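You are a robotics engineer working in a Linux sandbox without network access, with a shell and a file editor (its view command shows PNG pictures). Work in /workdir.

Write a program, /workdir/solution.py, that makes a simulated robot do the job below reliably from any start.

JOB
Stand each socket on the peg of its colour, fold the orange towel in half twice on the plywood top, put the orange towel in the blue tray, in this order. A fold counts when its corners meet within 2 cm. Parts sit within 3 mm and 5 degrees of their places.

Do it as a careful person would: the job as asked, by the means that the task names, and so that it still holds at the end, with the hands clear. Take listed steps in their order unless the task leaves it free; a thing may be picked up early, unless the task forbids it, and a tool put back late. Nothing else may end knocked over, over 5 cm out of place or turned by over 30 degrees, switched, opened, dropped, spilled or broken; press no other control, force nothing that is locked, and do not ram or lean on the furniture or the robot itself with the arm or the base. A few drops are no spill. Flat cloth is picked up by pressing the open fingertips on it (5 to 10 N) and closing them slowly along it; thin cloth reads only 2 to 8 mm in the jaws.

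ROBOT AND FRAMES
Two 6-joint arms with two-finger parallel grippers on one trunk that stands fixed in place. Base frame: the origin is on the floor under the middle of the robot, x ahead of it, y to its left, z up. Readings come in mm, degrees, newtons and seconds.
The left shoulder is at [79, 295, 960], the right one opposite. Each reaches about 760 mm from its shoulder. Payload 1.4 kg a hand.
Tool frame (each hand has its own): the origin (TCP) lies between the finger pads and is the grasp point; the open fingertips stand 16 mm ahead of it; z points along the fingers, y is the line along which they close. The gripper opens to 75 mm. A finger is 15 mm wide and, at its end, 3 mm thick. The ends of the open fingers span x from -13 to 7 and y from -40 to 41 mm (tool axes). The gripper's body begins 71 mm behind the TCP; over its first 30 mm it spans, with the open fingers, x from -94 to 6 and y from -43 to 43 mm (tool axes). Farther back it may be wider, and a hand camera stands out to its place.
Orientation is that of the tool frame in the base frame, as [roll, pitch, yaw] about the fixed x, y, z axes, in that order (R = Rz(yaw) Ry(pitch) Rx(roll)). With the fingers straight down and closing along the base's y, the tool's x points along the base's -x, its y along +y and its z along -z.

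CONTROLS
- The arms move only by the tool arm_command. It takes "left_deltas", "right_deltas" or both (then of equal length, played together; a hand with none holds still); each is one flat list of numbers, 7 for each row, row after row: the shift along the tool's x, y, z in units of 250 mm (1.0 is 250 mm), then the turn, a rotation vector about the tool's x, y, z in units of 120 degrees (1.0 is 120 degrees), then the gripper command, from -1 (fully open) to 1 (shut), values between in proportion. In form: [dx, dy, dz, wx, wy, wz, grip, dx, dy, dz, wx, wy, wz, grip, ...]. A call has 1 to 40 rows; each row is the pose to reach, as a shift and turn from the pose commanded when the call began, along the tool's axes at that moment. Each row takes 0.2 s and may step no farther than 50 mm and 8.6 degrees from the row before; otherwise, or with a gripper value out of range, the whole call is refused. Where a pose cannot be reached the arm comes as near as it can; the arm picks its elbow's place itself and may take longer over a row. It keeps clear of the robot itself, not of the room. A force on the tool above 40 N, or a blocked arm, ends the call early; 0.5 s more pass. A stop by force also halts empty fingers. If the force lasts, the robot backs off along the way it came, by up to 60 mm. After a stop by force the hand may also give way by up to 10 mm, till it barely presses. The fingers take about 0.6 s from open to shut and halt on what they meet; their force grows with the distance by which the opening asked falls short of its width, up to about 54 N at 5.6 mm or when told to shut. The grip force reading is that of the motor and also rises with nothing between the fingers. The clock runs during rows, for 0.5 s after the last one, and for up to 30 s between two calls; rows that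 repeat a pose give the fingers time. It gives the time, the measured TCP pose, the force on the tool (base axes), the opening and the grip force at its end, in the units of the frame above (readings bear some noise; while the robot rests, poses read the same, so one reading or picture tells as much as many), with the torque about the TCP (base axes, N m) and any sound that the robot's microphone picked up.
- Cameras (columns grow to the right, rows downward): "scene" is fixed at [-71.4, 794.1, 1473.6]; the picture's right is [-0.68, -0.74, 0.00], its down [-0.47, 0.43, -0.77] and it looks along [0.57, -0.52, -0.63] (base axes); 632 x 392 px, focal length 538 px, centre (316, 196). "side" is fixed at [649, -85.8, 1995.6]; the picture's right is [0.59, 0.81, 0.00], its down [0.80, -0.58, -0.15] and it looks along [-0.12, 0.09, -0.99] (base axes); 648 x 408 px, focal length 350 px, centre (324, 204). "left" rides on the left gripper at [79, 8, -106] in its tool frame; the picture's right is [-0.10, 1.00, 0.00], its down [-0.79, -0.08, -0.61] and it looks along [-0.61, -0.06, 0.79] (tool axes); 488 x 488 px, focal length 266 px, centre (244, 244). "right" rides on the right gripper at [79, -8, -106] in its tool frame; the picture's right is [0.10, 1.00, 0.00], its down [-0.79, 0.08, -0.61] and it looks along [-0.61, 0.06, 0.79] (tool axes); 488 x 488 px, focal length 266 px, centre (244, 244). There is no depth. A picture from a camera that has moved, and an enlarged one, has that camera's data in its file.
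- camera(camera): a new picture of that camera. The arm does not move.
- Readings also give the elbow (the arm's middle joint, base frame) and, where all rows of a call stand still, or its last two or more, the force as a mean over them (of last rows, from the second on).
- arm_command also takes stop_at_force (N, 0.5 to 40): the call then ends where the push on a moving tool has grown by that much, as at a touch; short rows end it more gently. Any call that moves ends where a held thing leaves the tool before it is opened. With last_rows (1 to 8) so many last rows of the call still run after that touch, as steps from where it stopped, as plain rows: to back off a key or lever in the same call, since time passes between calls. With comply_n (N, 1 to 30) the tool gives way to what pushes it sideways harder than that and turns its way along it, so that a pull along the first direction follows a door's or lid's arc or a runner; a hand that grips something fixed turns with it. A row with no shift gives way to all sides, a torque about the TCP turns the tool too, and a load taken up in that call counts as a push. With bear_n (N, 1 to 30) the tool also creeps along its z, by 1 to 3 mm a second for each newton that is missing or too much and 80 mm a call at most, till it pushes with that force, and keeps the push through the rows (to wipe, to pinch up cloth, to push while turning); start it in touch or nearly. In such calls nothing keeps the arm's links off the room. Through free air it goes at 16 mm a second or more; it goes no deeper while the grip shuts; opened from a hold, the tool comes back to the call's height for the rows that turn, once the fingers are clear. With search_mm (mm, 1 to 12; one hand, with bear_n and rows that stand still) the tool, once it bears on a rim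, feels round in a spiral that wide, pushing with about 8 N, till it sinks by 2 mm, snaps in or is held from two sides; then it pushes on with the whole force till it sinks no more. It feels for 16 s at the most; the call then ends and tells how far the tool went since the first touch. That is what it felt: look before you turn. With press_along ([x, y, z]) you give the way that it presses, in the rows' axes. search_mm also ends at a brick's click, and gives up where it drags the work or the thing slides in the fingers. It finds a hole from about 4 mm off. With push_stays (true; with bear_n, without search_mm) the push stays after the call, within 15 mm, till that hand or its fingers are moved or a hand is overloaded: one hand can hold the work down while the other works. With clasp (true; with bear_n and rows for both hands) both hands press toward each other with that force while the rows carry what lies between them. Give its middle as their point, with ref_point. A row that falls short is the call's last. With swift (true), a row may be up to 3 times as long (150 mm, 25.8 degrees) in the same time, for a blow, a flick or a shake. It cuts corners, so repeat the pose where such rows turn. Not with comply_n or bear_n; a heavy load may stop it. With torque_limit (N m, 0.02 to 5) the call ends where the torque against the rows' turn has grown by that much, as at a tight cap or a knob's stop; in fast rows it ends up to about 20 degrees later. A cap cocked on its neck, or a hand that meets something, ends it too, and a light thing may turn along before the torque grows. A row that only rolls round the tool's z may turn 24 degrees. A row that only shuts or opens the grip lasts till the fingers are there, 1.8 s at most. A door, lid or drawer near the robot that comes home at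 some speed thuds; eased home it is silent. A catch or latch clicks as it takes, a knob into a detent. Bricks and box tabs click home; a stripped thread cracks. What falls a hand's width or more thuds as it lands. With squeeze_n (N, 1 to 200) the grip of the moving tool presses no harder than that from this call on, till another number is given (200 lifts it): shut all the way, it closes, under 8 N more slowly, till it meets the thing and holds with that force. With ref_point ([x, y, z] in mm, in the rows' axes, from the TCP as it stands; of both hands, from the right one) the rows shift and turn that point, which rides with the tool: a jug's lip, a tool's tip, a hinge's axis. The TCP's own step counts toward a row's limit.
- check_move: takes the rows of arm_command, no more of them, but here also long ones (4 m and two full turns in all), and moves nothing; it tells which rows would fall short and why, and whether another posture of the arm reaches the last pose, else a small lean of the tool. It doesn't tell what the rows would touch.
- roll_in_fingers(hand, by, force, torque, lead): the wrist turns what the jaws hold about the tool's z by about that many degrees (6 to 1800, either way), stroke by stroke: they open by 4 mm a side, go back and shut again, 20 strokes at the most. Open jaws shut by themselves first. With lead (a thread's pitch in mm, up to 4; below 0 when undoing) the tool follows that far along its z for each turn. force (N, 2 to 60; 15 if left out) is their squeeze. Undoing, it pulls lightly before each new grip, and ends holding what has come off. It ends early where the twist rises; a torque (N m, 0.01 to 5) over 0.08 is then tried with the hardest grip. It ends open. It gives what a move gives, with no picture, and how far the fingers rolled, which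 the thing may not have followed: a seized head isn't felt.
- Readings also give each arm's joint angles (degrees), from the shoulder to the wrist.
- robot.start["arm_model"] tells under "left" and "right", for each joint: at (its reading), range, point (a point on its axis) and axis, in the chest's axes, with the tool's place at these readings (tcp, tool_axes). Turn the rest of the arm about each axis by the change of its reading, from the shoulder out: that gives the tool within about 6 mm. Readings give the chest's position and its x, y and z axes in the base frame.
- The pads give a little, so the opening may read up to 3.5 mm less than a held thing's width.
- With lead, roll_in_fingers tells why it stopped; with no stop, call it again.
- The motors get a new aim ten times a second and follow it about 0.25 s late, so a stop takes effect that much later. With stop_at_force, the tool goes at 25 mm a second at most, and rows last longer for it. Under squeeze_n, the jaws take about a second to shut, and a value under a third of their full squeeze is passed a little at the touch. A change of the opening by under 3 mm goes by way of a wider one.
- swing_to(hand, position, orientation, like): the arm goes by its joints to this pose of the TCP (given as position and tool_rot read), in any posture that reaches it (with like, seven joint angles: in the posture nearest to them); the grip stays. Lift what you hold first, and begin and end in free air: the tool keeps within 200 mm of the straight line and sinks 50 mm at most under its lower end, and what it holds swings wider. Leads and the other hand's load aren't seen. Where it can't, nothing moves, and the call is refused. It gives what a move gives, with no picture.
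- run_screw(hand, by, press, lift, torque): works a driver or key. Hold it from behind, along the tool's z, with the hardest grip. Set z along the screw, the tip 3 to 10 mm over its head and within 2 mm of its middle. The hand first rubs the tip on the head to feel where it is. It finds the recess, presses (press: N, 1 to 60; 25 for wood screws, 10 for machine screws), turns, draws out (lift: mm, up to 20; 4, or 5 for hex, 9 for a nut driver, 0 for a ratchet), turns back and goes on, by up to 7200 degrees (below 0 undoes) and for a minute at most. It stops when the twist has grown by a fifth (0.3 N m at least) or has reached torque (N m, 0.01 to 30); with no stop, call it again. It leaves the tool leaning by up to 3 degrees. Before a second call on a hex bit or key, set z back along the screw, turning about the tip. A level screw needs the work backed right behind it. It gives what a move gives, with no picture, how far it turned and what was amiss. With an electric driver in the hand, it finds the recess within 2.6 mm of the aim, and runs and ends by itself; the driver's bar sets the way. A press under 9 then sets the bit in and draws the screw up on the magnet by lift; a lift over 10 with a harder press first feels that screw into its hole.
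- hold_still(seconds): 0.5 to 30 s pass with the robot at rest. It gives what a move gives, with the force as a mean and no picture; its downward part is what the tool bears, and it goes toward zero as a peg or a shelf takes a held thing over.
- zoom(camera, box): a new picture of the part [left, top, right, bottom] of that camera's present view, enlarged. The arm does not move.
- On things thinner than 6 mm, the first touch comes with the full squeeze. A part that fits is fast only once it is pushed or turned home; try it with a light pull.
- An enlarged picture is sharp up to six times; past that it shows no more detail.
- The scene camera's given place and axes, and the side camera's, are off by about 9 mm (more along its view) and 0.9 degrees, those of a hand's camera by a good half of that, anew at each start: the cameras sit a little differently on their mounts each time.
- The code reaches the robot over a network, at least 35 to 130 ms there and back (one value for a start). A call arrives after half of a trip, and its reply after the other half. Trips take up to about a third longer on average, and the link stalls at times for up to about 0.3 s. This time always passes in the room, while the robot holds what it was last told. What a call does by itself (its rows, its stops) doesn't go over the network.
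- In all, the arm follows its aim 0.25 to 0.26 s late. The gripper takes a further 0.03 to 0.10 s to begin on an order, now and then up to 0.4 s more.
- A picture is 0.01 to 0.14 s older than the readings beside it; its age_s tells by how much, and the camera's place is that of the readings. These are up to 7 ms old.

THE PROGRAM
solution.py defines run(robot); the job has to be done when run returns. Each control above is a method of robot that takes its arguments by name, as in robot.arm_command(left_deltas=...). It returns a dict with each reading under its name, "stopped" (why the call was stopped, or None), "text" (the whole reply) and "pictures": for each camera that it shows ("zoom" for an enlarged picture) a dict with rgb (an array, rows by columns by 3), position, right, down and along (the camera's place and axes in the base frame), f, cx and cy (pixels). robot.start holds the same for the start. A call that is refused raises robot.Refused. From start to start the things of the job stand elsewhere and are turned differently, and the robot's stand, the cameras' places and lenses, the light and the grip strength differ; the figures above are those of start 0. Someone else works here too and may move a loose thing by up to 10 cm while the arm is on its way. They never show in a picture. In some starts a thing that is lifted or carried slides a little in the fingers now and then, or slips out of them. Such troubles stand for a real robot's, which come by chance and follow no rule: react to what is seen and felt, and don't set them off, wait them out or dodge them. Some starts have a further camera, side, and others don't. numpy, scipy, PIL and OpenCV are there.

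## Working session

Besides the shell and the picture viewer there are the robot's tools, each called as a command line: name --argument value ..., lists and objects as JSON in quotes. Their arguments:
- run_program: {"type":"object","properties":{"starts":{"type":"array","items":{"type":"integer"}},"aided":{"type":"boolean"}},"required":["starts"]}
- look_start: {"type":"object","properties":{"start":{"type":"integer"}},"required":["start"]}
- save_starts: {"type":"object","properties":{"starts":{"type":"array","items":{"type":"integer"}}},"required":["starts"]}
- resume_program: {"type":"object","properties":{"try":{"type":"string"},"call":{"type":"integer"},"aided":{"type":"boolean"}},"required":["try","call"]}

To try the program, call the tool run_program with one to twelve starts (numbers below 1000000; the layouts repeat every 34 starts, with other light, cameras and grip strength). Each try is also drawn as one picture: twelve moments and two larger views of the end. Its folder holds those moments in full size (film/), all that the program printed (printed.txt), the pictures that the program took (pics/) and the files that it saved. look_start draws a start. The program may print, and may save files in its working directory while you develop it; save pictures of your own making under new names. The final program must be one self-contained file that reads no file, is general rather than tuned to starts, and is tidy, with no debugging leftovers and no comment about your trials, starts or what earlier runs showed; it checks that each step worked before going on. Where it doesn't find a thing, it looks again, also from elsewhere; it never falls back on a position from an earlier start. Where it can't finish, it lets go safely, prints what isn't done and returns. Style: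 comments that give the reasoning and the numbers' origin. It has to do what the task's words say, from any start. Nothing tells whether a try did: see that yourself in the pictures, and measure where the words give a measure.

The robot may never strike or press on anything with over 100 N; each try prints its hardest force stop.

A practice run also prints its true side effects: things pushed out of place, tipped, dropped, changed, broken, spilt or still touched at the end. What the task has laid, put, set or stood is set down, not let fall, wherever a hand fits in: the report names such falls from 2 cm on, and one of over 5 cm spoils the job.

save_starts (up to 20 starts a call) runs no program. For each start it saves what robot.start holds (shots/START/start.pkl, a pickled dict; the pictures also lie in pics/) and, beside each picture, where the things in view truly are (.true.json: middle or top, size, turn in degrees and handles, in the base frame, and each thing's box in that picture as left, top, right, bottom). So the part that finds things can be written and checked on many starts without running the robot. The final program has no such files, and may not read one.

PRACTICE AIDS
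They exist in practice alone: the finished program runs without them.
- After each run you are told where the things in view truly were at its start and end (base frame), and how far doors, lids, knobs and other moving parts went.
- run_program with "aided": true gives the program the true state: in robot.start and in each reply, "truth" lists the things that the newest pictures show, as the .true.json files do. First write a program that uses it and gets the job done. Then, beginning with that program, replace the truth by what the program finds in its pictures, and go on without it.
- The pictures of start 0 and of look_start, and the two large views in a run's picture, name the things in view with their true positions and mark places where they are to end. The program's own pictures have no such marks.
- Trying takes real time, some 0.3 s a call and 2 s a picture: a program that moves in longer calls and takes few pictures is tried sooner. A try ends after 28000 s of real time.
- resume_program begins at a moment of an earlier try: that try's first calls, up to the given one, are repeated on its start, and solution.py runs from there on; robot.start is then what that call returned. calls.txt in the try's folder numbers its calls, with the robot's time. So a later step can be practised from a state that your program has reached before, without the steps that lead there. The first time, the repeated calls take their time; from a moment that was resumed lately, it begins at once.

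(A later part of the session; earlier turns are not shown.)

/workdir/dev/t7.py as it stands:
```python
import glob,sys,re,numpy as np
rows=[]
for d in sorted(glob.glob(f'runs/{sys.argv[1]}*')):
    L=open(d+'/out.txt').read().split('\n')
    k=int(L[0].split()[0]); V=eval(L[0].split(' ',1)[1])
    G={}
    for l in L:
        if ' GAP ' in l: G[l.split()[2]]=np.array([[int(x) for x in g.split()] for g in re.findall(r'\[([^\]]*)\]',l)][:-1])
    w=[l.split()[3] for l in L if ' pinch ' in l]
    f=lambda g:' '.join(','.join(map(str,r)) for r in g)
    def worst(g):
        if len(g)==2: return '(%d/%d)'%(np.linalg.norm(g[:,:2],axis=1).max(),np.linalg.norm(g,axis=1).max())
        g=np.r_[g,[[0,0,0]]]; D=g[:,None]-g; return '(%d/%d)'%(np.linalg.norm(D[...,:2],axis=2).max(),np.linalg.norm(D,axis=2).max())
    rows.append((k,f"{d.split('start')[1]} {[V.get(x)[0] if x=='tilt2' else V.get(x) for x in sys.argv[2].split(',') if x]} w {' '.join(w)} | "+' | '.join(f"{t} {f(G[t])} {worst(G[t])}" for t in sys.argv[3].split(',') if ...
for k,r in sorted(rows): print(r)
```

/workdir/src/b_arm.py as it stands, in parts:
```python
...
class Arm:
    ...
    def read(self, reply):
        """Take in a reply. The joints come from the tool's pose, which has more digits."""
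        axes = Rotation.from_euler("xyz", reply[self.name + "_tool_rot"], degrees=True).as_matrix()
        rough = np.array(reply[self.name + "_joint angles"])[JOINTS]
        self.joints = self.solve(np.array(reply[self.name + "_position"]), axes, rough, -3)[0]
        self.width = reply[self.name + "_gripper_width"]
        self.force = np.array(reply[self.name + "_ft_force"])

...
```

run_program --starts '[136,137,138,139,140,141,142,143,144,145,146,147]' --aided true

```text
start 136: the program ran to its end; ended at 651 s after 405 calls; force stops 0; side effects: none; picture: runs/018_start136/film.png
truly, at the start (base frame, mm): orange banded socket middle [354.0, 391.0, 754.0], turned 40.0 degrees; purple banded socket middle [463.0, 305.0, 754.0], turned -70.0 degrees; yellow banded socket middle [406.0, 165.0, 754.0], turned 175.0 degrees; green banded socket middle [435.0, 350.0, 754.0], turned -17.0 degrees; blue banded socket middle [372.0, 215.0, 754.0], turned 150.0 degrees; red banded socket middle [399.0, 481.0, 754.0], turned -172.0 degrees; white banded socket middle [436.0, 412.0, 754.0], turned -25.0 degrees; orange towel middle [530.0, -35.0, 736.0], its own corners [[350.0, 129.0, 736.0], [395.0, -238.0, 736.0], [710.0, -200.0, 736.0], [664.0, 167.0, 736.0]], 99% lying open; plywood top top [580.0, -20.0, 735.0], turned -90.0 degrees; blue tray top [621.0, -439.0, 739.0], turned -87.0 degrees; socket set leaflet middle [705.0, 391.0, 868.0], turned -89.0 degrees
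truly, at the end (base frame, mm): orange banded socket middle [553.0, 429.0, 766.0], turned 39.0 degrees; purple banded socket middle [555.0, 394.0, 766.0], turned -59.0 degrees; yellow banded socket middle [554.0, 359.0, 766.0], turned -88.0 degrees; green banded socket middle [553.0, 322.0, 766.0], turned -21.0 degrees; blue banded socket middle [554.0, 284.0, 766.0], turned 169.0 degrees; red banded socket middle [554.0, 245.0, 766.0], turned 151.0 degrees; white banded socket middle [553.0, 202.0, 766.0], turned -52.0 degrees; orange towel middle [653.0, -477.0, 743.0], its own corners [[709.0, -368.0, 743.0], [718.0, -387.0, 742.0], [718.0, -390.0, 744.0], [708.0, -369.0, 740.0]], 26% lying open; plywood top top [580.0, -20.0, 735.0], turned -90.0 degrees; blue tray top [621.0, -439.0, 739.0], turned -87.0 degrees; blue tray middle [621.0, -439.0, 750.0], turned -87.0 degrees; socket set leaflet middle [705.0, 391.0, 868.0], turned -89.0 degrees

start 137: the program ran to its end; ended at 631 s after 412 calls; force stops 0; side effects: none; picture: runs/018_start137/film.png
truly, at the start (base frame, mm): orange banded socket middle [438.0, 337.0, 754.0], turned -89.0 degrees; purple banded socket middle [406.0, 266.0, 754.0], turned 160.0 degrees; yellow banded socket middle [514.0, 394.0, 754.0], turned -169.0 degrees; green banded socket middle [535.0, 225.0, 754.0], turned -122.0 degrees; blue banded socket middle [474.0, 550.0, 754.0], turned 178.0 degrees; red banded socket middle [522.0, 310.0, 754.0], turned -94.0 degrees; white banded socket middle [530.0, 502.0, 754.0], turned -23.0 degrees; orange towel middle [580.0, 15.0, 736.0], its own corners [[400.0, 179.0, 736.0], [445.0, -188.0, 736.0], [760.0, -150.0, 736.0], [714.0, 217.0, 736.0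]], 99% lying open; plywood top top [630.0, 30.0, 735.0], turned -90.0 degrees; blue tray top [576.0, -365.0, 739.0], turned -92.0 degrees
truly, at the end (base frame, mm): orange banded socket middle [604.0, 479.0, 766.0], turned -95.0 degrees; purple banded socket middle [605.0, 445.0, 766.0], turned 178.0 degrees; yellow banded socket middle [603.0, 410.0, 766.0], turned -169.0 degrees; green banded socket middle [605.0, 372.0, 766.0], turned -105.0 degrees; blue banded socket middle [604.0, 335.0, 766.0], turned 150.0 degrees; red banded socket middle [604.0, 295.0, 766.0], turned -93.0 degrees; white banded socket middle [604.0, 252.0, 766.0], turned -50.0 degrees; orange towel middle [574.0, -374.0, 743.0], its own corners [[661.0, -296.0, 742.0], [659.0, -291.0, 742.0], [658.0, -293.0, 746.0], [660.0, -298.0, 740.0]], 26% lying open; plywood top top [630.0, 30.0, 735.0], turned -90.0 degrees; blue tray top [576.0, -365.0, 739.0], turned -92.0 degrees; blue tray middle [576.0, -365.0, 750.0], turned -92.0 degrees

start 138: the program ran to its end; ended at 972 s after 602 calls; force stops 0; side effects: none; picture: runs/018_start138/film.png
truly, at the start (base frame, mm): orange banded socket middle [388.0, 375.0, 754.0], turned 93.0 degrees; purple banded socket middle [526.0, 425.0, 754.0], turned -3.0 degrees; yellow banded socket middle [383.0, 292.0, 754.0], turned -177.0 degrees; green banded socket middle [458.0, 490.0, 754.0], turned 8.0 degrees; blue banded socket middle [427.0, 204.0, 754.0], turned -83.0 degrees; red banded socket middle [462.0, 424.0, 754.0], turned -93.0 degrees; white banded socket middle [469.0, 318.0, 754.0], turned -150.0 degrees; orange towel middle [563.0, 11.0, 736.0], its own corners [[383.0, 175.0, 736.0],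 [428.0, -192.0, 736.0], [744.0, -154.0, 736.0], [697.0, 214.0, 736.0]], 99% lying open; plywood top top [630.0, 30.0, 735.0], turned -90.0 degrees; blue tray top [523.0, -376.0, 739.0], turned -92.0 degrees
truly, at the end (base frame, mm): orange banded socket middle [604.0, 480.0, 766.0], turned 97.0 degrees; purple banded socket middle [605.0, 444.0, 766.0], turned -3.0 degrees; yellow banded socket middle [604.0, 409.0, 766.0], turned -166.0 degrees; green banded socket middle [604.0, 372.0, 766.0], turned -11.0 degrees; blue banded socket middle [604.0, 334.0, 766.0], turned -66.0 degrees; red banded socket middle [604.0, 294.0, 766.0], turned -110.0 degrees; white banded socket middle [435.0, 215.0, 751.0], turned 100.0 degrees; orange towel middle [471.0, 85.0, 741.0], its own corners [[554.0, 176.0, 738.0], [535.0, 190.0, 737.0], [532.0, 7.0, 747.0], [554.0, 175.0, 736.0]], 30% lying open; plywood top top [630.0, 30.0, 735.0], turned -90.0 degrees; blue tray top [523.0, -376.0, 739.0], turned -92.0 degrees; blue tray middle [523.0, -376.0, 750.0], turned -92.0 degrees

start 139: the program ran to its end; ended at 647 s after 398 calls; force stops 0; side effects: none; picture: runs/018_start139/film.png
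truly, at the start (base frame, mm): orange banded socket middle [325.0, 280.0, 754.0], turned -61.0 degrees; purple banded socket middle [420.0, 410.0, 754.0], turned 162.0 degrees; yellow banded socket middle [353.0, 348.0, 754.0], turned -1.0 degrees; green banded socket middle [430.0, 209.0, 754.0], turned -9.0 degrees; blue banded socket middle [347.0, 504.0, 754.0], turned 27.0 degrees; red banded socket middle [337.0, 167.0, 754.0], turned -95.0 degrees; white banded socket middle [443.0, 497.0, 754.0], turned 82.0 degrees; orange towel middle [480.0, -35.0, 736.0], its own corners [[300.0, 129.0, 736.0], [345.0, -238.0, 736.0], [660.0, -200.0, 736.0], [614.0, 167.0, 736.0]], 99% lying open; plywood top top [530.0, -20.0, 735.0], turned -90.0 degrees; blue tray top [501.0, -416.0, 739.0], turned -107.0 degrees
truly, at the end (base frame, mm): orange banded socket middle [503.0, 429.0, 766.0], turned -41.0 degrees; purple banded socket middle [504.0, 394.0, 766.0], turned 157.0 degrees; yellow banded socket middle [503.0, 359.0, 766.0], turned -3.0 degrees; green banded socket middle [503.0, 322.0, 766.0], turned 6.0 degrees; blue banded socket middle [504.0, 283.0, 766.0], turned -13.0 degrees; red banded socket middle [504.0, 244.0, 766.0], turned -78.0 degrees; white banded socket middle [504.0, 202.0, 766.0], turned 40.0 degrees; orange towel middle [491.0, -429.0, 743.0], its own corners [[587.0, -364.0, 742.0], [587.0, -359.0, 742.0], [585.0, -360.0, 745.0], [586.0, -366.0, 740.0]], 26% lying open; plywood top top [530.0, -20.0, 735.0], turned -90.0 degrees; blue tray top [501.0, -416.0, 739.0], turned -107.0 degrees; blue tray middle [501.0, -416.0, 750.0], turned -107.0 degrees; socket set leaflet middle [696.0, 390.0, 868.0], turned -88.0 degrees

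start 140: the program ran to its end; ended at 561 s after 359 calls; force stops 0; side effects: none; picture: runs/018_start140/film.png
truly, at the start (base frame, mm): orange banded socket middle [489.0, 423.0, 754.0], turned -162.0 degrees; purple banded socket middle [463.0, 214.0, 754.0], turned -61.0 degrees; yellow banded socket middle [515.0, 231.0, 754.0], turned 33.0 degrees; green banded socket middle [427.0, 420.0, 754.0], turned -121.0 degrees; blue banded socket middle [504.0, 359.0, 754.0], turned 17.0 degrees; red banded socket middle [505.0, 489.0, 754.0], turned 119.0 degrees; white banded socket middle [417.0, 343.0, 754.0], turned 33.0 degrees; orange towel middle [580.0, 15.0, 736.0], its own corners [[400.0, 179.0, 736.0], [445.0, -188.0, 736.0], [760.0, -150.0, 736.0], [714.0, 217.0, 736.0]], 99% lying open; plywood top top [630.0, 30.0, 735.0], turned -90.0 degrees; blue tray top [571.0, -385.0, 739.0], turned -104.0 degrees
truly, at the end (base frame, mm): orange banded socket middle [604.0, 479.0, 766.0], turned -160.0 degrees; purple banded socket middle [603.0, 444.0, 766.0], turned -113.0 degrees; yellow banded socket middle [605.0, 409.0, 766.0], turned 50.0 degrees; green banded socket middle [604.0, 372.0, 766.0], turned -131.0 degrees; blue banded socket middle [605.0, 334.0, 766.0], turned 15.0 degrees; red banded socket middle [604.0, 295.0, 766.0], turned 98.0 degrees; white banded socket middle [604.0, 252.0, 766.0], turned 22.0 degrees; orange towel middle [554.0, -393.0, 743.0], its own corners [[650.0, -330.0, 741.0], [657.0, -328.0, 743.0], [655.0, -331.0, 745.0], [649.0, -332.0, 740.0]], 27% lying open; plywood top top [630.0, 30.0, 735.0], turned -90.0 degrees; blue tray top [571.0, -385.0, 739.0], turned -104.0 degrees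; blue tray middle [571.0, -385.0, 750.0], turned -104.0 degrees

start 141: the program ran to its end; ended at 614 s after 393 calls; force stops 0; side effects: none; picture: runs/018_start141/film.png
truly, at the start (base frame, mm): orange banded socket middle [442.0, 241.0, 754.0], turned 121.0 degrees; purple banded socket middle [446.0, 399.0, 754.0], turned -100.0 degrees; yellow banded socket middle [395.0, 208.0, 754.0], turned -178.0 degrees; green banded socket middle [574.0, 497.0, 754.0], turned 84.0 degrees; blue banded socket middle [449.0, 168.0, 754.0], turned 169.0 degrees; red banded socket middle [382.0, 436.0, 754.0], turned -177.0 degrees; white banded socket middle [443.0, 499.0, 754.0], turned 2.0 degrees; orange towel middle [530.0, -35.0, 736.0], its own corners [[350.0, 129.0, 736.0], [395.0, -238.0, 736.0], [710.0, -200.0, 736.0], [664.0, 167.0, 736.0]], 99% lying open; plywood top top [580.0, -20.0, 735.0], turned -90.0 degrees; blue tray top [564.0, -414.0, 739.0], turned -75.0 degrees
truly, at the end (base frame, mm): orange banded socket middle [553.0, 429.0, 766.0], turned 145.0 degrees; purple banded socket middle [555.0, 395.0, 766.0], turned -103.0 degrees; yellow banded socket middle [554.0, 359.0, 766.0], turned -156.0 degrees; green banded socket middle [554.0, 322.0, 766.0], turned 68.0 degrees; blue banded socket middle [554.0, 284.0, 766.0], turned -174.0 degrees; red banded socket middle [554.0, 243.0, 766.0], turned -168.0 degrees; white banded socket middle [555.0, 202.0, 766.0], turned -42.0 degrees; orange towel middle [562.0, -435.0, 743.0], its own corners [[617.0, -331.0, 742.0], [615.0, -329.0, 742.0], [614.0, -331.0, 744.0], [617.0, -334.0, 740.0]], 26% lying open; plywood top top [580.0, -20.0, 735.0], turned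 -90.0 degrees; blue tray top [564.0, -414.0, 739.0], turned -75.0 degrees; blue tray middle [564.0, -414.0, 750.0], turned -75.0 degrees

start 142: the program ran to its end; ended at 509 s after 324 calls; force stops 0; side effects: none; picture: runs/018_start142/film.png
truly, at the start (base frame, mm): orange banded socket middle [476.0, 207.0, 754.0], turned 57.0 degrees; purple banded socket middle [467.0, 310.0, 754.0], turned -86.0 degrees; yellow banded socket middle [485.0, 259.0, 754.0], turned 163.0 degrees; green banded socket middle [551.0, 442.0, 754.0], turned 42.0 degrees; blue banded socket middle [402.0, 256.0, 754.0], turned -127.0 degrees; red banded socket middle [530.0, 131.0, 754.0], turned 172.0 degrees; white banded socket middle [433.0, 120.0, 754.0], turned 86.0 degrees; orange towel middle [580.0, -85.0, 736.0], its own corners [[400.0, 79.0, 736.0], [445.0, -288.0, 736.0], [760.0, -250.0, 736.0], [714.0, 117.0, 736.0]], 99% lying open; plywood top top [630.0, -70.0, 735.0], turned -90.0 degrees; blue tray top [539.0, -454.0, 739.0], turned -90.0 degrees
truly, at the end (base frame, mm): orange banded socket middle [603.0, 379.0, 766.0], turned 77.0 degrees; purple banded socket middle [604.0, 344.0, 766.0], turned -83.0 degrees; yellow banded socket middle [604.0, 309.0, 766.0], turned 170.0 degrees; green banded socket middle [605.0, 272.0, 766.0], turned -15.0 degrees; blue banded socket middle [604.0, 233.0, 766.0], turned -129.0 degrees; red banded socket middle [604.0, 195.0, 766.0], turned -180.0 degrees; white banded socket middle [604.0, 152.0, 766.0], turned 93.0 degrees; orange towel middle [479.0, -91.0, 737.0], its own corners [[580.0, 82.0, 737.0], [508.0, -285.0, 738.0], [517.0, -285.0, 736.0], [578.0, 83.0, 736.0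]], 49% lying open; plywood top top [630.0, -70.0, 735.0], turned -90.0 degrees; blue tray top [539.0, -454.0, 739.0], turned -90.0 degrees; blue tray middle [539.0, -454.0, 750.0], turned -90.0 degrees

start 143: the program ran to its end; ended at 718 s after 467 calls; force stops 0; side effects: none; picture: runs/018_start143/film.png
truly, at the start (base frame, mm): orange banded socket middle [367.0, 231.0, 754.0], turned -172.0 degrees; purple banded socket middle [397.0, 293.0, 754.0], turned -173.0 degrees; yellow banded socket middle [439.0, 382.0, 754.0], turned 86.0 degrees; green banded socket middle [494.0, 339.0, 754.0], turned -60.0 degrees; blue banded socket middle [416.0, 119.0, 754.0], turned -133.0 degrees; red banded socket middle [466.0, 200.0, 754.0], turned -31.0 degrees; white banded socket middle [499.0, 432.0, 754.0], turned 178.0 degrees; orange towel middle [530.0, -135.0, 736.0], its own corners [[350.0, 29.0, 736.0], [394.0, -338.0, 736.0], [710.0, -300.0, 736.0], [664.0, 67.0, 736.0]], 99% lying open; plywood top top [580.0, -120.0, 735.0], turned -90.0 degrees; blue tray top [545.0, -523.0, 739.0], turned -106.0 degrees
truly, at the end (base frame, mm): orange banded socket middle [555.0, 329.0, 766.0], turned -156.0 degrees; purple banded socket middle [555.0, 294.0, 766.0], turned -176.0 degrees; yellow banded socket middle [554.0, 259.0, 766.0], turned 68.0 degrees; green banded socket middle [553.0, 222.0, 766.0], turned -74.0 degrees; blue banded socket middle [555.0, 184.0, 766.0], turned -115.0 degrees; red banded socket middle [554.0, 145.0, 766.0], turned -32.0 degrees; white banded socket middle [554.0, 102.0, 766.0], turned 129.0 degrees; orange towel middle [531.0, -507.0, 748.0], its own corners [[593.0, -410.0,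 742.0], [519.0, -473.0, 743.0], [649.0, -489.0, 740.0], [593.0, -413.0, 740.0]], 27% lying open; plywood top top [580.0, -120.0, 735.0], turned -90.0 degrees; blue tray top [545.0, -523.0, 739.0], turned -106.0 degrees; blue tray middle [545.0, -523.0, 750.0], turned -106.0 degrees; socket set leaflet middle [692.0, 292.0, 868.0], turned -91.0 degrees

start 144: the program ran to its end; ended at 748 s after 480 calls; force stops 0; side effects: none; picture: runs/018_start144/film.png
truly, at the start (base frame, mm): orange banded socket middle [468.0, 206.0, 754.0], turned 117.0 degrees; purple banded socket middle [366.0, 360.0, 754.0], turned 102.0 degrees; yellow banded socket middle [374.0, 275.0, 754.0], turned -30.0 degrees; green banded socket middle [470.0, 267.0, 754.0], turned -86.0 degrees; blue banded socket middle [414.0, 361.0, 754.0], turned -172.0 degrees; red banded socket middle [475.0, 484.0, 754.0], turned -53.0 degrees; white banded socket middle [414.0, 189.0, 754.0], turned -178.0 degrees; orange towel middle [530.0, -35.0, 736.0], its own corners [[350.0, 129.0, 736.0], [395.0, -238.0, 736.0], [710.0, -200.0, 736.0], [664.0, 167.0, 736.0]], 99% lying open; plywood top top [580.0, -20.0, 735.0], turned -90.0 degrees; blue tray top [635.0, -409.0, 739.0], turned -102.0 degrees; socket set leaflet middle [734.0, 385.0, 868.0], turned -90.0 degrees
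truly, at the end (base frame, mm): orange banded socket middle [554.0, 428.0, 766.0], turned 179.0 degrees; purple banded socket middle [554.0, 394.0, 766.0], turned 101.0 degrees; yellow banded socket middle [553.0, 359.0, 766.0], turned -22.0 degrees; green banded socket middle [555.0, 322.0, 766.0], turned -79.0 degrees; blue banded socket middle [555.0, 283.0, 766.0], turned 177.0 degrees; red banded socket middle [555.0, 245.0, 766.0], turned -78.0 degrees; white banded socket middle [554.0, 202.0, 766.0], turned -56.0 degrees; orange towel middle [647.0, -441.0, 743.0], its own corners [[743.0, -372.0, 742.0], [742.0, -370.0, 743.0], [741.0, -374.0, 745.0], [741.0, -375.0, 740.0]], 26% lying open; plywood top top [580.0, -20.0, 735.0], turned -90.0 degrees; blue tray top [635.0, -410.0, 739.0], turned -102.0 degrees; blue tray middle [635.0, -410.0, 750.0], turned -102.0 degrees

start 145: the program ran to its end; ended at 500 s after 339 calls; force stops 0; side effects: none; picture: runs/018_start145/film.png
truly, at the start (base frame, mm): orange banded socket middle [365.0, 467.0, 754.0], turned 93.0 degrees; purple banded socket middle [314.0, 493.0, 754.0], turned -8.0 degrees; yellow banded socket middle [301.0, 263.0, 754.0], turned 93.0 degrees; green banded socket middle [419.0, 459.0, 754.0], turned 21.0 degrees; blue banded socket middle [416.0, 274.0, 754.0], turned 31.0 degrees; red banded socket middle [313.0, 361.0, 754.0], turned 26.0 degrees; white banded socket middle [350.0, 581.0, 754.0], turned -56.0 degrees; orange towel middle [480.0, 65.0, 736.0], its own corners [[300.0, 229.0, 736.0], [345.0, -138.0, 736.0], [660.0, -100.0, 736.0], [614.0, 267.0, 736.0]], 99% lying open; plywood top top [530.0, 80.0, 735.0], turned -90.0 degrees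; blue tray top [501.0, -339.0, 739.0], turned -64.0 degrees
truly, at the end (base frame, mm): orange banded socket middle [504.0, 530.0, 766.0], turned 90.0 degrees; purple banded socket middle [504.0, 495.0, 766.0], turned -21.0 degrees; yellow banded socket middle [504.0, 458.0, 766.0], turned 116.0 degrees; green banded socket middle [505.0, 422.0, 766.0], turned 13.0 degrees; blue banded socket middle [504.0, 384.0, 766.0], turned 46.0 degrees; red banded socket middle [504.0, 345.0, 766.0], turned 20.0 degrees; white banded socket middle [505.0, 302.0, 766.0], turned -100.0 degrees; orange towel middle [503.0, -360.0, 743.0], its own corners [[534.0, -248.0, 741.0], [535.0, -244.0, 743.0], [534.0, -247.0, 745.0], [534.0, -251.0, 740.0]], 27% lying open; plywood top top [530.0, 80.0, 735.0], turned -90.0 degrees; blue tray top [501.0, -339.0, 739.0], turned -64.0 degrees; blue tray middle [501.0, -339.0, 750.0], turned -64.0 degrees

start 146: the program ran to its end; ended at 443 s after 290 calls; force stops 0; side effects: none; picture: runs/018_start146/film.png
truly, at the start (base frame, mm): orange banded socket middle [400.0, 396.0, 754.0], turned 91.0 degrees; purple banded socket middle [472.0, 356.0, 754.0], turned 7.0 degrees; yellow banded socket middle [467.0, 302.0, 754.0], turned 168.0 degrees; green banded socket middle [496.0, 251.0, 754.0], turned -159.0 degrees; blue banded socket middle [421.0, 354.0, 754.0], turned 10.0 degrees; red banded socket middle [355.0, 494.0, 754.0], turned 67.0 degrees; white banded socket middle [556.0, 492.0, 754.0], turned -85.0 degrees; orange towel middle [530.0, -35.0, 736.0], its own corners [[350.0, 129.0, 736.0], [395.0, -238.0, 736.0], [710.0, -200.0, 736.0], [664.0, 167.0, 736.0]], 99% lying open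; plywood top top [580.0, -20.0, 735.0], turned -90.0 degrees; blue tray top [536.0, -414.0, 739.0], turned -92.0 degrees
truly, at the end (base frame, mm): orange banded socket middle [553.0, 429.0, 766.0], turned 90.0 degrees; purple banded socket middle [555.0, 395.0, 766.0], turned 11.0 degrees; yellow banded socket middle [553.0, 359.0, 766.0], turned -179.0 degrees; green banded socket middle [555.0, 322.0, 766.0], turned -149.0 degrees; blue banded socket middle [553.0, 284.0, 766.0], turned 6.0 degrees; red banded socket middle [554.0, 245.0, 766.0], turned 160.0 degrees; white banded socket middle [554.0, 202.0, 766.0], turned -116.0 degrees; orange towel middle [441.0, -33.0, 738.0], its own corners [[461.0, 156.0, 751.0], [487.0, -215.0, 746.0], [529.0, -212.0, 736.0], [495.0, 158.0, 736.0]], 47% lying open; plywood top top [580.0, -20.0, 735.0], turned -90.0 degrees; blue tray top [536.0, -414.0, 739.0], turned -92.0 degrees; blue tray middle [536.0, -414.0, 750.0], turned -92.0 degrees

start 147: the program ran to its end; ended at 655 s after 455 calls; force stops 0; side effects: none; picture: runs/018_start147/film.png
truly, at the start (base frame, mm): orange banded socket middle [264.0, 437.0, 754.0], turned -132.0 degrees; purple banded socket middle [367.0, 566.0, 754.0], turned 80.0 degrees; yellow banded socket middle [350.0, 451.0, 754.0], turned -91.0 degrees; green banded socket middle [311.0, 475.0, 754.0], turned 173.0 degrees; blue banded socket middle [291.0, 226.0, 754.0], turned 66.0 degrees; red banded socket middle [343.0, 384.0, 754.0], turned 127.0 degrees; white banded socket middle [350.0, 245.0, 754.0], turned 53.0 degrees; orange towel middle [430.0, 15.0, 736.0], its own corners [[250.0, 179.0, 736.0], [295.0, -188.0, 736.0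], [610.0, -150.0, 736.0], [564.0, 217.0, 736.0]], 99% lying open; plywood top top [480.0, 30.0, 735.0], turned -90.0 degrees; blue tray top [409.0, -361.0, 739.0], turned -92.0 degrees; socket set leaflet middle [624.0, 443.0, 868.0], turned -91.0 degrees
truly, at the end (base frame, mm): orange banded socket middle [454.0, 479.0, 766.0], turned -158.0 degrees; purple banded socket middle [454.0, 445.0, 766.0], turned 59.0 degrees; yellow banded socket middle [454.0, 409.0, 766.0], turned -146.0 degrees; green banded socket middle [453.0, 372.0, 766.0], turned 152.0 degrees; blue banded socket middle [453.0, 333.0, 766.0], turned 112.0 degrees; red banded socket middle [455.0, 295.0, 766.0], turned 111.0 degrees; white banded socket middle [455.0, 252.0, 766.0], turned 57.0 degrees; orange towel middle [401.0, -364.0, 743.0], its own corners [[485.0, -284.0, 742.0], [491.0, -287.0, 742.0], [491.0, -290.0, 745.0], [483.0, -285.0, 740.0]], 27% lying open; plywood top top [480.0, 30.0, 735.0], turned -90.0 degrees; blue tray top [409.0, -361.0, 739.0], turned -92.0 degrees; blue tray middle [409.0, -361.0, 750.0], turned -92.0 degrees; socket set leaflet middle [624.0, 443.0, 868.0], turned -91.0 degrees
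```

```bash
cd /workdir; python3 dev/t7.py 018 bias,slide fold1,fold2,end; for s in 142 146; do echo == $s; sed -n '/ cal /,$p' runs/018_start$s/out.txt | cut -c1-150; done
```

```text
136 [5, 32] w 2.3 2.3 5.3 2.3 3.4 | fold1 3,-4,2 1,3,4 (5/5) | fold2 2,-2,1 2,-5,3 2,-9,5 (9/10) | end 1,1,3 3,-17,2 2,-19,4 (20/20)
137 [8, 24] w 2.2 2.2 4.2 3.9 | fold1 1,1,2 2,2,4 (2/4) | fold2 1,1,2 -4,9,2 -2,2,8 (9/10) | end 1,2,2 -1,7,2 -2,5,6 (7/8)
138 [5, 40] w 2.4 2.2 3.1 10.5 | fold1 -11,0,9 -2,-1,5 (11/14) | fold2 0,1,2 -19,15,1 -22,-168,11 (183/183)
139 [8, 32] w 2.4 2.2 5.5 4.0 | fold1 1,1,2 1,1,3 (1/3) | fold2 0,0,2 -2,5,2 -1,0,6 (5/6) | end 1,2,2 1,7,2 -1,6,5 (7/7)
140 [5, 24] w 2.5 2.3 5.7 3.6 | fold1 2,0,1 0,1,3 (2/3) | fold2 2,0,2 6,6,3 6,0,5 (8/9) | end 1,2,1 8,4,3 6,1,5 (8/9)
141 [8, 40] w 2.6 2.2 5.1 3.8 | fold1 1,-1,1 1,2,4 (2/4) | fold2 2,0,1 -1,4,2 -2,-1,5 (5/5) | end 0,3,2 -2,5,2 -3,3,4 (5/5)
142 [5, 32] w 2.2 3.9 3.0 3.4 2.9 3.0 | fold1 2,-1,1 -1,1,4 (2/4)
143 [8, 24] w 2.3 2.1 3.2 8.9 2.3 2.3 2.3 3.2 | fold1 4,-4,2 1,-1,4 (5/6) | fold2 3,-3,2 -83,-55,3 13,-143,1 (143/143) | end 0,3,2 -74,-60,3 56,-76,0 (130/131)
144 [5, 40] w 4.3 2.2 4.6 6.6 | fold1 1,0,2 1,1,4 (1/4) | fold2 2,0,2 0,3,2 1,-2,6 (5/6) | end 2,2,2 2,4,3 0,3,5 (4/5)
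145 [8, 32] w 2.2 2.2 5.0 4.0 | fold1 1,1,2 0,0,4 (1/4) | fold2 1,1,2 3,4,3 4,-2,5 (6/6) | end 0,3,1 1,7,3 0,4,5 (7/7)
146 [5, 24] w 2.3 2.3 | fold1 -34,-2,15 -42,-3,10 (42/43)
147 [8, 40] w 2.2 2.2 5.0 11.5 | fold1 1,-2,9 -1,2,4 (2/9) | fold2 2,-1,2 9,2,2 11,2,11 (11/15) | end 2,1,2 8,-2,2 8,-5,5 (9/10)
== 142
236 cal [2, 2, 1, 1, 3, 1, 2] [-0.   0.1  0.1 -1.   0.5 -0.5 -4.9 -3.8  1.7 -0.2  0.2  0.1 -1.2] 0.46
240 towel [364. 312. 363. 310.]
246   at [-1.  -0.   2.6]
247   touch [-2.1 -0.7  2. ] -0.07 [ 1.6 -0.5  7.7]
248   pinch left 2.2 [2.4 0.  1.8]
252   at [-0.7  1.  -0.8]
253   touch [-0.9  0.2 -1.6] 0.08 [-0.9 -0.1  8.1]
254   pinch right 3.9 [ 4.4  1.2 -1.7]
258   far left 2.2 [-23.4  -1.2   0. ]
259   far right 2.1 [-25.3  -0.4   0. ]
260   laid [ 0.1 -0.2  8.7] [-1.2 -0.   8.1]
261 laid [[506, 103, 755], [489, -259, 749], [555, -269, 736], [552, 104, 736]] 760.0
268 GAP fold1 [ 2 -1  1] [-1  1  4] [577 101 736] 0.51 747.0
270 towel [375. 158. 369. 155.]
272   corner [-1.1 -0.9  0. ]
275   at [-1.  -0.3  0.2]
276   touch [-1.3 -0.7 -0.6] 4.06 [ 1.1 -0.1  8.6]
277   pinch right 3.0 [-3.1  0.2 -0.9]
281 GAP missed [ 3 -1  1] [ 1 -1  2] [575  90 736] 0.5 750.0
283 towel [367. 145. 368. 155.]
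285   corner [-2.2 -1.1  0. ]
288   at [-1.8  1.  -0.5]
289   touch [-2.4  1.4 -1.1] 2.88 [3.2 0.3 9.1]
290   pinch right 3.4 [-4.4  7.5 -1. ]
294 GAP missed [ 3 -1  1] [ 3 -2  2] [576  86 736] 0.49 752.0
296 towel [350. 146. 367. 155.]
298   corner [-1.2 -1.3  0. ]
301   at [-1.5  1.1 -0.3]
302   touch [-2.1  0.7 -1.4] 1.82 [ 2.3 -0.3  8.1]
303   pinch right 2.9 [-3.   7.5 -0.6]
307 GAP missed [ 3 -1  1] [-7  1  1] [576  86 736] 0.49 752.0
309 towel [350. 143. 366. 157.]
311   corner [-2.3 -3.9  0. ]
314   at [-3.5  0.  -0.3]
315   touch [-4.3  0.  -1. ] 0.76 [ 0.8 -0.1  8.7]
316   pinch right 3.0 [-4.5  7.4 -0.5]
320 GAP missed [ 2 -1  1] [-9  0  2] [578  83 736] 0.49 751.0
322 towel [355. 141. 369. 157.]
Stopped: the hand gets no hold of both layers. Not done: the second fold, the towel in the tray.
== 146
246 cal [3, 3, 3, 2, 2, 1, 2] [-0.   0.  -0.  -1.3 -0.3  0.  -1.1 -1.6  4.6  0.1  0.2 -0.1 -0.3] 0.51
250 towel [365. 312. 367. 312.]
255   at [-0.4  0.7 -0.2]
256   touch [-0.6  1.3 -1.3] 0.31 [ 0.5 -1.3  9.3]
257   pinch left 2.3 [ 3.9  1.5 -1.3]
262   at [-1.1 -0.3  0.1]
263   touch [-2.   0.7 -0.7] 0.12 [-0.5 -0.5  9.4]
264   pinch right 2.3 [ 4.7  1.9 -0.5]
268   far left 2.3 None
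269   far right 2.3 [-24.6   3.5   0. ]
271   far left 2.3 None
273   far left 2.3 [-30.2   4.3   0. ]
274   laid [-0.1  0.5  9.2] [ 1.5  0.8 10.3]
275 laid [[447, 156, 755], [442, -203, 755], [506, -216, 736], [497, 158, 736]] 763.0
282 GAP fold1 [-34  -2  15] [-42  -3  10] [495 158 736] 0.47 751.0
284 towel [380. 139. 376. 137.]
286 towel [384. 139. 370. 138.]
288 towel [380. 139. 368. 138.]
Stopped: the towel's corners do not meet. Not done: the first fold, the second fold, the towel in the tray.
```

```bash
cd /workdir && cat dev/sh.py; python3 dev/sh.py 4 0.6 018_start146=n268-284
```

```text
# usage: sh.py cols scale run:sel ...   (sel: python slice/list on the logged views)
exec(open('/workdir/dev/lib.py').read())
import sys
ims=[]
for a in sys.argv[3:]:
    d,sel=a.split('=')
    L=pickle.load(open(glob.glob(f'/workdir/runs/{d}/log.pkl')[0],'rb'))[1]
    if sel[0]=='n':
        lo,hi=map(int,sel[1:].split('-')); L=[l for l in L if lo<=l['n']<=hi]
    else: L=[L[i] for i in eval(f'np.r_[{sel}]')]
    for l in L:
        im=np.ascontiguousarray(l['picture']['rgb'][:,:,::-1]); 
        if im.shape[1]>488: im=cv2.resize(im,None,fx=488/im.shape[1],fy=488/im.shape[1],interpolation=cv2.INTER_AREA)
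        cv2.putText(im,f"{d[4:]} {l['n']}",(3,20),0,.7,(0,255,255),2); ims.append(im)
tile(ims,int(sys.argv[1]),sc=float(sys.argv[2]))
```

View /workdir/view/a.png

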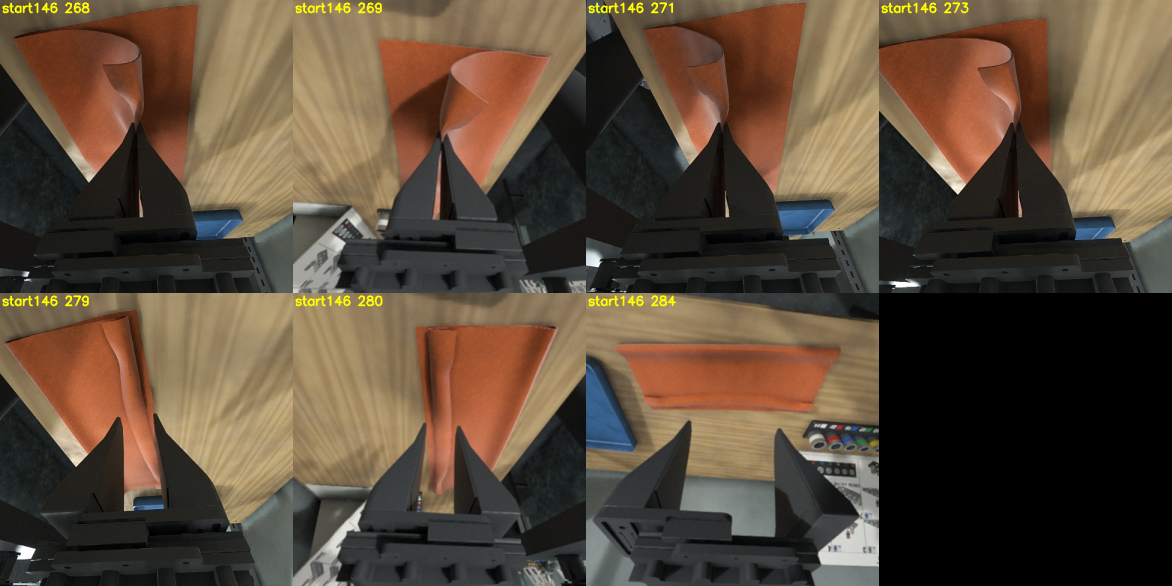

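```bash
cd /workdir && cat > dev/y1.py <<'EOF'
import glob,sys,re,pickle,numpy as np
for d in sorted(sum([glob.glob(f'runs/{p}*') for p in sys.argv[1:]],[])):
    L=open(d+'/out.txt').read().split('\n'); i=[k for k,l in enumerate(L) if ' cal ' in l][0]; j=[k for k,l in enumerate(L) if 'GAP fold1' in l][0]; S=L[i:j+2]
    laid=[l for l in S if '  laid' in l][0]; h=[g.split()[-1] for g in re.findall(r'\[([^\]]*)\]',laid)]
    c=np.array(eval(re.search(r'\[\[.*\]\]',[l for l in S if 'laid [[' in l][0]).group()))
    print(d[5:].replace('_start','/'),sum(' far ' in l for l in S),*h,c[0]-c[3],c[1]-c[2],'|',*re.findall(r'\[[^\]]*\]',S[-2])[:2],S[-1].split('towel')[1].replace('.',''),sum('[' in l[:4] for l in S))
EOF
python3 dev/y1.py 016 017 018
```

```text
016/100 4 8.1 9.9 [-54  -2   8] [-54   9  11] | [-1  1  3] [0 1 7]  [376 162 374 156] 0
016/101 4 8.5 8.6 [-50  -2  21] [-60  12  16] | [0 1 2] [3 3 3]  [372 158 374 160] 0
016/102 4 7.1 8.4 [-49  -4   5] [-57  11   9] | [3 1 2] [ 0 -1  7]  [366 160 374 158] 0
016/103 4 7.7 7.9 [-46  -4  20] [-67   8   3] | [ 2 -2  1] [-2 -1  4]  [374 156 374 158] 0
016/104 4 7.2 9.2 [-44   0  10] [-57   8  11] | [ 0 -2 10] [1 2 7]  [376 162 380 166] 0
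016/105 4 8.1 7.2 [-45   1  15] [-61  10   5] | [1 1 2] [1 0 4]  [374 160 376 158] 0
016/106 4 8.8 8.5 [-41   1  15] [-55  11   9] | [ 2 -1  2] [1 2 6]  [378 164 378 160] 0
016/107 4 8.6 8.5 [-47  -1  16] [-64  13  13] | [1 1 2] [1 1 3]  [374 156 370 158] 0
016/108 4 9.9 9.2 [-40   0  12] [-56  10   9] | [2 0 3] [-2 -1  9]  [378 160 378 158] 0
016/109 4 9.6 8.5 [-47  -4  21] [-62  11  14] | [ 3 -2  1] [0 1 3]  [378 160 370 158] 0
016/98 4 10. 9. [-53  -4   8] [-57  12   7] | [3 0 2] [0 1 7]  [374 160 374 158] 0
016/99 4 9.8 8.4 [-48  -2  22] [-63   9   3] | [2 0 2] [1 0 4]  [374 156 372 158] 0
017/110 2 8. 9.3 [-48  -3  19] [-62  13  20] | [ 3 -2  1] [1 2 3]  [374 160 372 160] 0
017/111 2 7.6 9.2 [-47   0  22] [-63  11  15] | [1 1 2] [1 1 4]  [370 160 376 158] 0
017/112 2 9.5 8.6 [-48  -2  23] [-65  11   3] | [ 2 -1  1] [ 0 -2  4]  [374 160 370 158] 0
017/113 2 8.3 9.2 [-45  -4  23] [-63   9   7] | [2 0 1] [1 1 4]  [374 160 372 160] 0
017/114 2 9.1 9.5 [-46  -1  21] [-63  11  10] | [2 1 1] [0 1 4]  [372 158 372 158] 0
017/115 2 10.2 8.6 [-48  -1  18] [-63  13  15] | [ 2 -1  1] [1 2 4]  [374 160 372 158] 0
017/116 2 9.7 8.5 [-47  -1  18] [-62  12  12] | [1 3 1] [1 2 4]  [372 160 376 158] 0
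017/117 2 7.7 9.5 [-49  -2  16] [-63  13  16] | [ 1 -1  1] [2 2 3]  [376 160 374 160] 0
017/118 2 9. 8.4 [-49  -2  22] [-61  11   4] | [1 1 2] [2 2 3]  [374 158 374 158] 0
017/119 2 11.6 9. [-49  -5  25] [-64  11   3] | [ 2 -2  1] [1 1 4]  [374 158 370 158] 0
017/121 2 9. 9.7 [-46  -2  22] [-63  11  14] | [2 0 1] [1 2 4]  [372 160 370 160] 0
017/132 2 9.1 9.5 [-47  -2  21] [-63  11   3] | [ 2 -2  1] [1 0 5]  [374 160 374 160] 0
018/136 2 9. 7.3 [-45  -5  22] [-61  13  18] | [ 3 -4  2] [1 3 4]  [376 160 366 158] 0
018/137 2 9.4 8.5 [-51   0  15] [-61  10   7] | [1 1 2] [2 2 4]  [376 160 374 160] 0
018/138 2 7.5 9.2 [-48  -2  14] [-64  13  19] | [-11   0   9] [-2 -1  5]  [360 157 371 146] 0
018/139 2 8. 9. [-50   0  18] [-63  12  12] | [1 1 2] [1 1 3]  [374 158 372 156] 0
018/140 2 10.4 10.2 [-48  -1  23] [-63  10  19] | [2 0 1] [0 1 3]  [376 158 372 160] 0
018/141 2 9.5 9.6 [-49  -3  19] [-61  11  18] | [ 1 -1  1] [1 2 4]  [376 158 372 156] 0
018/142 2 8.7 8.1 [-46  -1  19] [-66  10  13] | [ 2 -1  1] [-1  1  4]  [375 158 369 155] 0
018/143 2 10.2 9.9 [-48  -7  20] [-66  11   4] | [ 4 -4  2] [ 1 -1  4]  [374 158 372 158] 0
018/144 2 10.1 7.4 [-48  -2  21] [-62  12   9] | [1 0 2] [1 1 4]  [374 160 374 158] 0
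018/145 2 7.8 8.4 [-47  -2  20] [-66  12   3] | [1 1 2] [0 0 4]  [374 158 374 158] 0
018/146 4 9.2 10.3 [-50  -2  19] [-64  13  19] | [-34  -2  15] [-42  -3  10]  [380 139 376 137] 0
018/147 2 9.8 8.7 [-51  -5  17] [-63  11  16] | [ 1 -2  9] [-1  2  4]  [379 160 374 165] 0
```

```bash
cd /workdir && for s in 138 143; do echo == $s; sed -n '/GAP fold1/,/GAP fold2/p' runs/018_start$s/out.txt | cut -c1-130;  grep -A2 'GAP fold2' runs/018_start$s/out.txt | tail -2; done; python3 dev/sh.py 5 0.5 018_start142=n270-292
```

```text
== 138
557 GAP fold1 [-11   0   9] [-2 -1  5] [551 184 736] 0.5 772.0
559 towel [360. 157. 371. 146.]
561   corner [-0.8  0.2  0. ]
564   at [-0.3  0.   0.9]
565   touch [-1.7 -0.5 -2.1] 4.05 [2.  1.3 8.1]
566   pinch right 3.1 [-4.2  0.3 -2. ]
570 GAP missed [-9  0  2] [-4  1  6] [552 174 736] 0.49 773.0
572 towel [364. 139. 369. 141.]
574   corner [-1.3 -2.2  0. ]
577   at [-1.7  0.3 -1.2]
578   touch [-2.8  0.2 -2.7] 2.89 [3.6 0.4 8.2]
579   pinch right 10.5 [-4.5  3.8 -2.5]
582   w 10.4
583 raised [[545, 163, 738], [484, -195, 778], [498, -206, 736], [551, 163, 736]] 790.0
584   w 10.4
585 lifted [[545, 163, 738], [491, -148, 844], [498, -206, 736], [551, 163, 736]] 847.0
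587   far right 10.4 [ 2.7 13.3  0. ]
588   laid [ 0.3 -0.5 14. ]
589 laid [[546, 163, 739], [526, 121, 767], [535, -27, 736], [551, 163, 736]] 774.0
594 GAP fold2 [0 1 2] [-19  15   1] [ -22 -168   11] [554 175 736] 0.3 763.0
596 towel [181. 180. 225. 150.]
598 towel [183. 168. 227. 150.]
== 143
341 GAP fold1 [ 4 -4  2] [ 1 -1  4] [499  52 736] 0.53 747.0
343 towel [374. 158. 372. 158.]
345   corner [-0.9 -0.3  0. ]
348   at [-1.1  0.3  0.9]
349   touch [-1.5 -0.2  0.5] 4.17 [-0.1  0.   8.8]
350   pinch right 3.2 [-2.2  3.   0.3]
354 GAP missed [ 4 -4  2] [-3  0  3] [498  42 736] 0.51 757.0
356 towel [376. 138. 370. 158.]
358   corner [-1.7  0.3  0. ]
361   at [-2.6  1.6  0.5]
362   touch [-3.3  2.   0.1] 2.9 [-0.8  0.3  8.2]
363   pinch right 8.9 [-3.7  7.3  0.1]
366   w 8.2
367 raised [[500, 31, 738], [470, -336, 762], [491, -340, 736], [497, 35, 736]] 797.0
368   w 8.2
369 lifted [[500, 31, 738], [424, -301, 784], [491, -340, 736], [497, 35, 736]] 847.0
371   far right 8.2 [10.8 14.6  0. ]
372   laid [-0.9 -0.3 13.7]
373 laid [[500, 32, 738], [427, -67, 739], [509, -140, 738], [497, 35, 736]] 776.0
378 GAP fold2 [ 3 -3  2] [-83 -55   3] [  13 -143    1] [497  35 736] 0.28 768.0
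380 towel [172. 178. 204. 158.]
382 towel [176. 169. 204. 158.]
```

View /workdir/view/a.png

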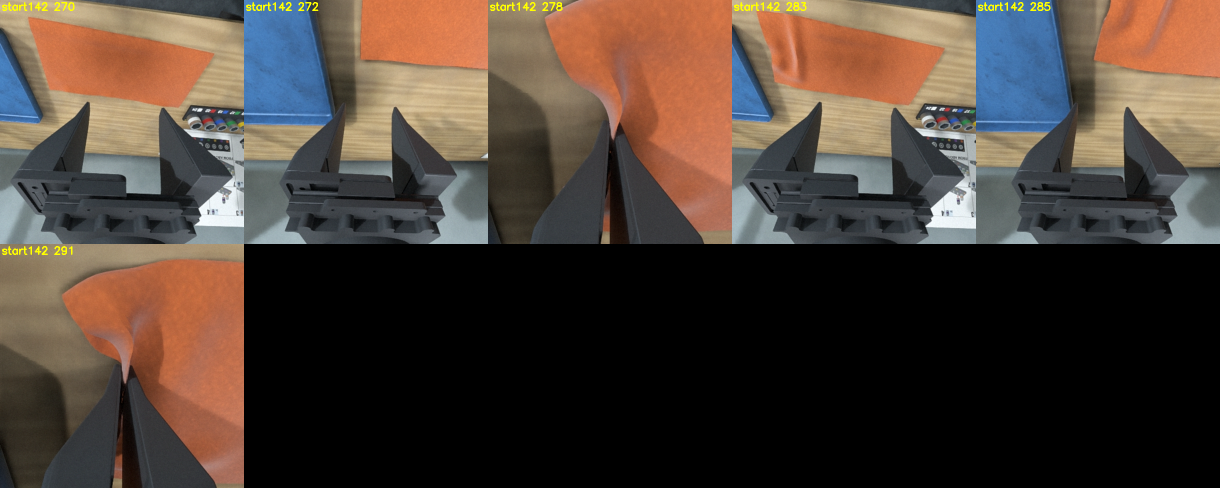

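```bash
cd /workdir && for b in 012 013 014 015; do f=$(ls -d runs/$b* | head -1); echo == $b; grep -n -A7 "VAR *= *dict\|VARS *=" $f/solution.py | cut -c1-260 | head -14; done; grep -n -A16 "^def pinch" runs/013_start34/solution.py | cut -c1-170; grep -h " far " runs/01[78]*/out.txt | awk '$4<3{print $5,$6}' | tr -d '[' | awk '{printf "%s ",$1}'
```

```text
== 012
1293:    VAR=dict(brush=(50,35)[k%2],open2=(50,60)[k//6],out2=5,tilt2=(0,2,4)[k%3],n2=7,open3=60,high=(55,75)[k//3%2]); print(k,VAR)
1294-    try:
1295-        rig.rest(*rig.arms)
1296-        towel=find_roughly(rig,rig.left,cloth_mask,117000,'towel')
1297-        rail=calibrate_on_rail(rig,rig.left,towel)
1298-        Sockets(rig,rig.left,rail).run()
1299-        rig.rest(rig.left)
1300-        towel=find_roughly(rig,rig.right,cloth_mask,117000,'towel')
== 013
1319:    VAR=dict(brush=50,open2=(32,40,50)[k%3],out2=5,tilt2=5,n2=7,in2=(70,50)[k//6],open3=(32,42,52)[k//2%3],tilt3=(4,7)[k%2],high=60,iron1=(hows[k%4],hows[(k+2)%4]),iron2=hows[k//3]); print(k,VAR)
1320-    try:
1321-        rig.rest(*rig.arms)
1322-        towel=find_roughly(rig,rig.left,cloth_mask,117000,'towel')
1323-        rail=calibrate_on_rail(rig,rig.left,towel)
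1324-        rig.rest(rig.left)
1325-        towel=find_roughly(rig,rig.right,cloth_mask,117000,'towel')
1326-        calibrate_on_towel(rig,rig.right,towel)
== 014
1495:    VAR=dict(open1=(24,30,40)[k%3],pin1=k//6,brush=50,low=(12,5)[k%2],open2=(38,46,54)[k//4],out2=8,tilt2=0.5,n2=7,in2=75,open3=(32,44,56)[k//2%3],tilt3=0,more3=(0,5)[k%2],high=60); print(k,VAR)
1496-    try:
1497-        rig.rest(*rig.arms)
1498-        towel=find_roughly(rig,rig.left,cloth_mask,117000,'towel')
1499-        rail=calibrate_on_rail(rig,rig.left,towel)
1500-        try:
1501-            S=Sockets(rig,rig.left,rail)
1502-            if k%2 and k<11:
== 015
1551:    VAR=dict(open1=42,in1=(20,50,70)[k%3],brush=50,low=8,open2=50,out2=6,tilt2=(4,7)[k%2],n2=7,in2=75,open3=0,high=60,
1552-      carry=[('along',45,7),('along',60,7),('along',45,14),('along',60,14),('scoop',40,50),('hold',40,50),('hold',40,35),('scoop',40,60),('along',35,7),('along',50,10),('hold',40,60),('along',50,4)][k]); print(k,VAR)
1553-    try:
1554-        rig.rest(*rig.arms)
1555-        towel=find_roughly(rig,rig.left,cloth_mask,117000,'towel')
1556-        rail=calibrate_on_rail(rig,rig.left,towel)
1557-        try: Sockets(rig,rig.left,rail).run()
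1558-        except Exception:
893:def pinch(rig, arm, tip, axes, opening, newtons=6, drift=0):
894-    """Press the open fingertips down round `tip` and shut them slowly, raising a pleat."""
895-    place, axes = tip_pose(arm, at_height(tip, TABLE), axes)
896-    arm.grip = grip_for(opening)
897-    rig.move(arm, place + 24 * Z, axes, 25)
898-    rig.settle(arm, place + 22 * Z, axes, 2.5)
899-    rig.move(arm, place - Z, axes, 6, False)
900-    sideways = np.linalg.solve(arm.forward(arm.joints)[2], np.r_[np.zeros(3) + drift, 0, 0, 0])
901-    for _ in range(4):                  # a pleat that gives way ends the call and the push with it
902-        rig.press(arm, newtons)
903-        note('  touch', tip_of(arm) - at_height(tip, TABLE), arm.pose()[1][2, 1] * 57, arm.force)  #D
904-        openings = [*np.arange(arm.width - 3.2, 0, -3.2), 0, 0]
905-        aims = [arm.aim + sideways * (arm.width - mm) / opening for mm in openings]
906-        if not rig.send({arm: aims}, grips=[grip_for(mm) for mm in openings]):
907-            break
908-    note('  pinch', arm.name, arm.width, tip_of(arm) - at_height(tip, TABLE) - drift)  #D
909-
-22.8 -25.1 -24.6 -27.6 -25.5 -27.2 -23.7 -28.6 -27.1 -26.6 -27.6 -20.9 -23.9 -27.8 -27.1 -26.8 -26.5 -27. -25.2 -25.7 -25.9 -25.2 -25.2 -23.9 -21.7 -22.5 -23.1 -27.7 -9.2 -40.9 -20.7 -27.6 -22.9 -20.9 -24.5 -23.7 -23.4 -25.3 -25.5 -28. -22.5 -27.9 -26.2 -25. None -24.6 None -30.2 -26.7 -18.8 
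```

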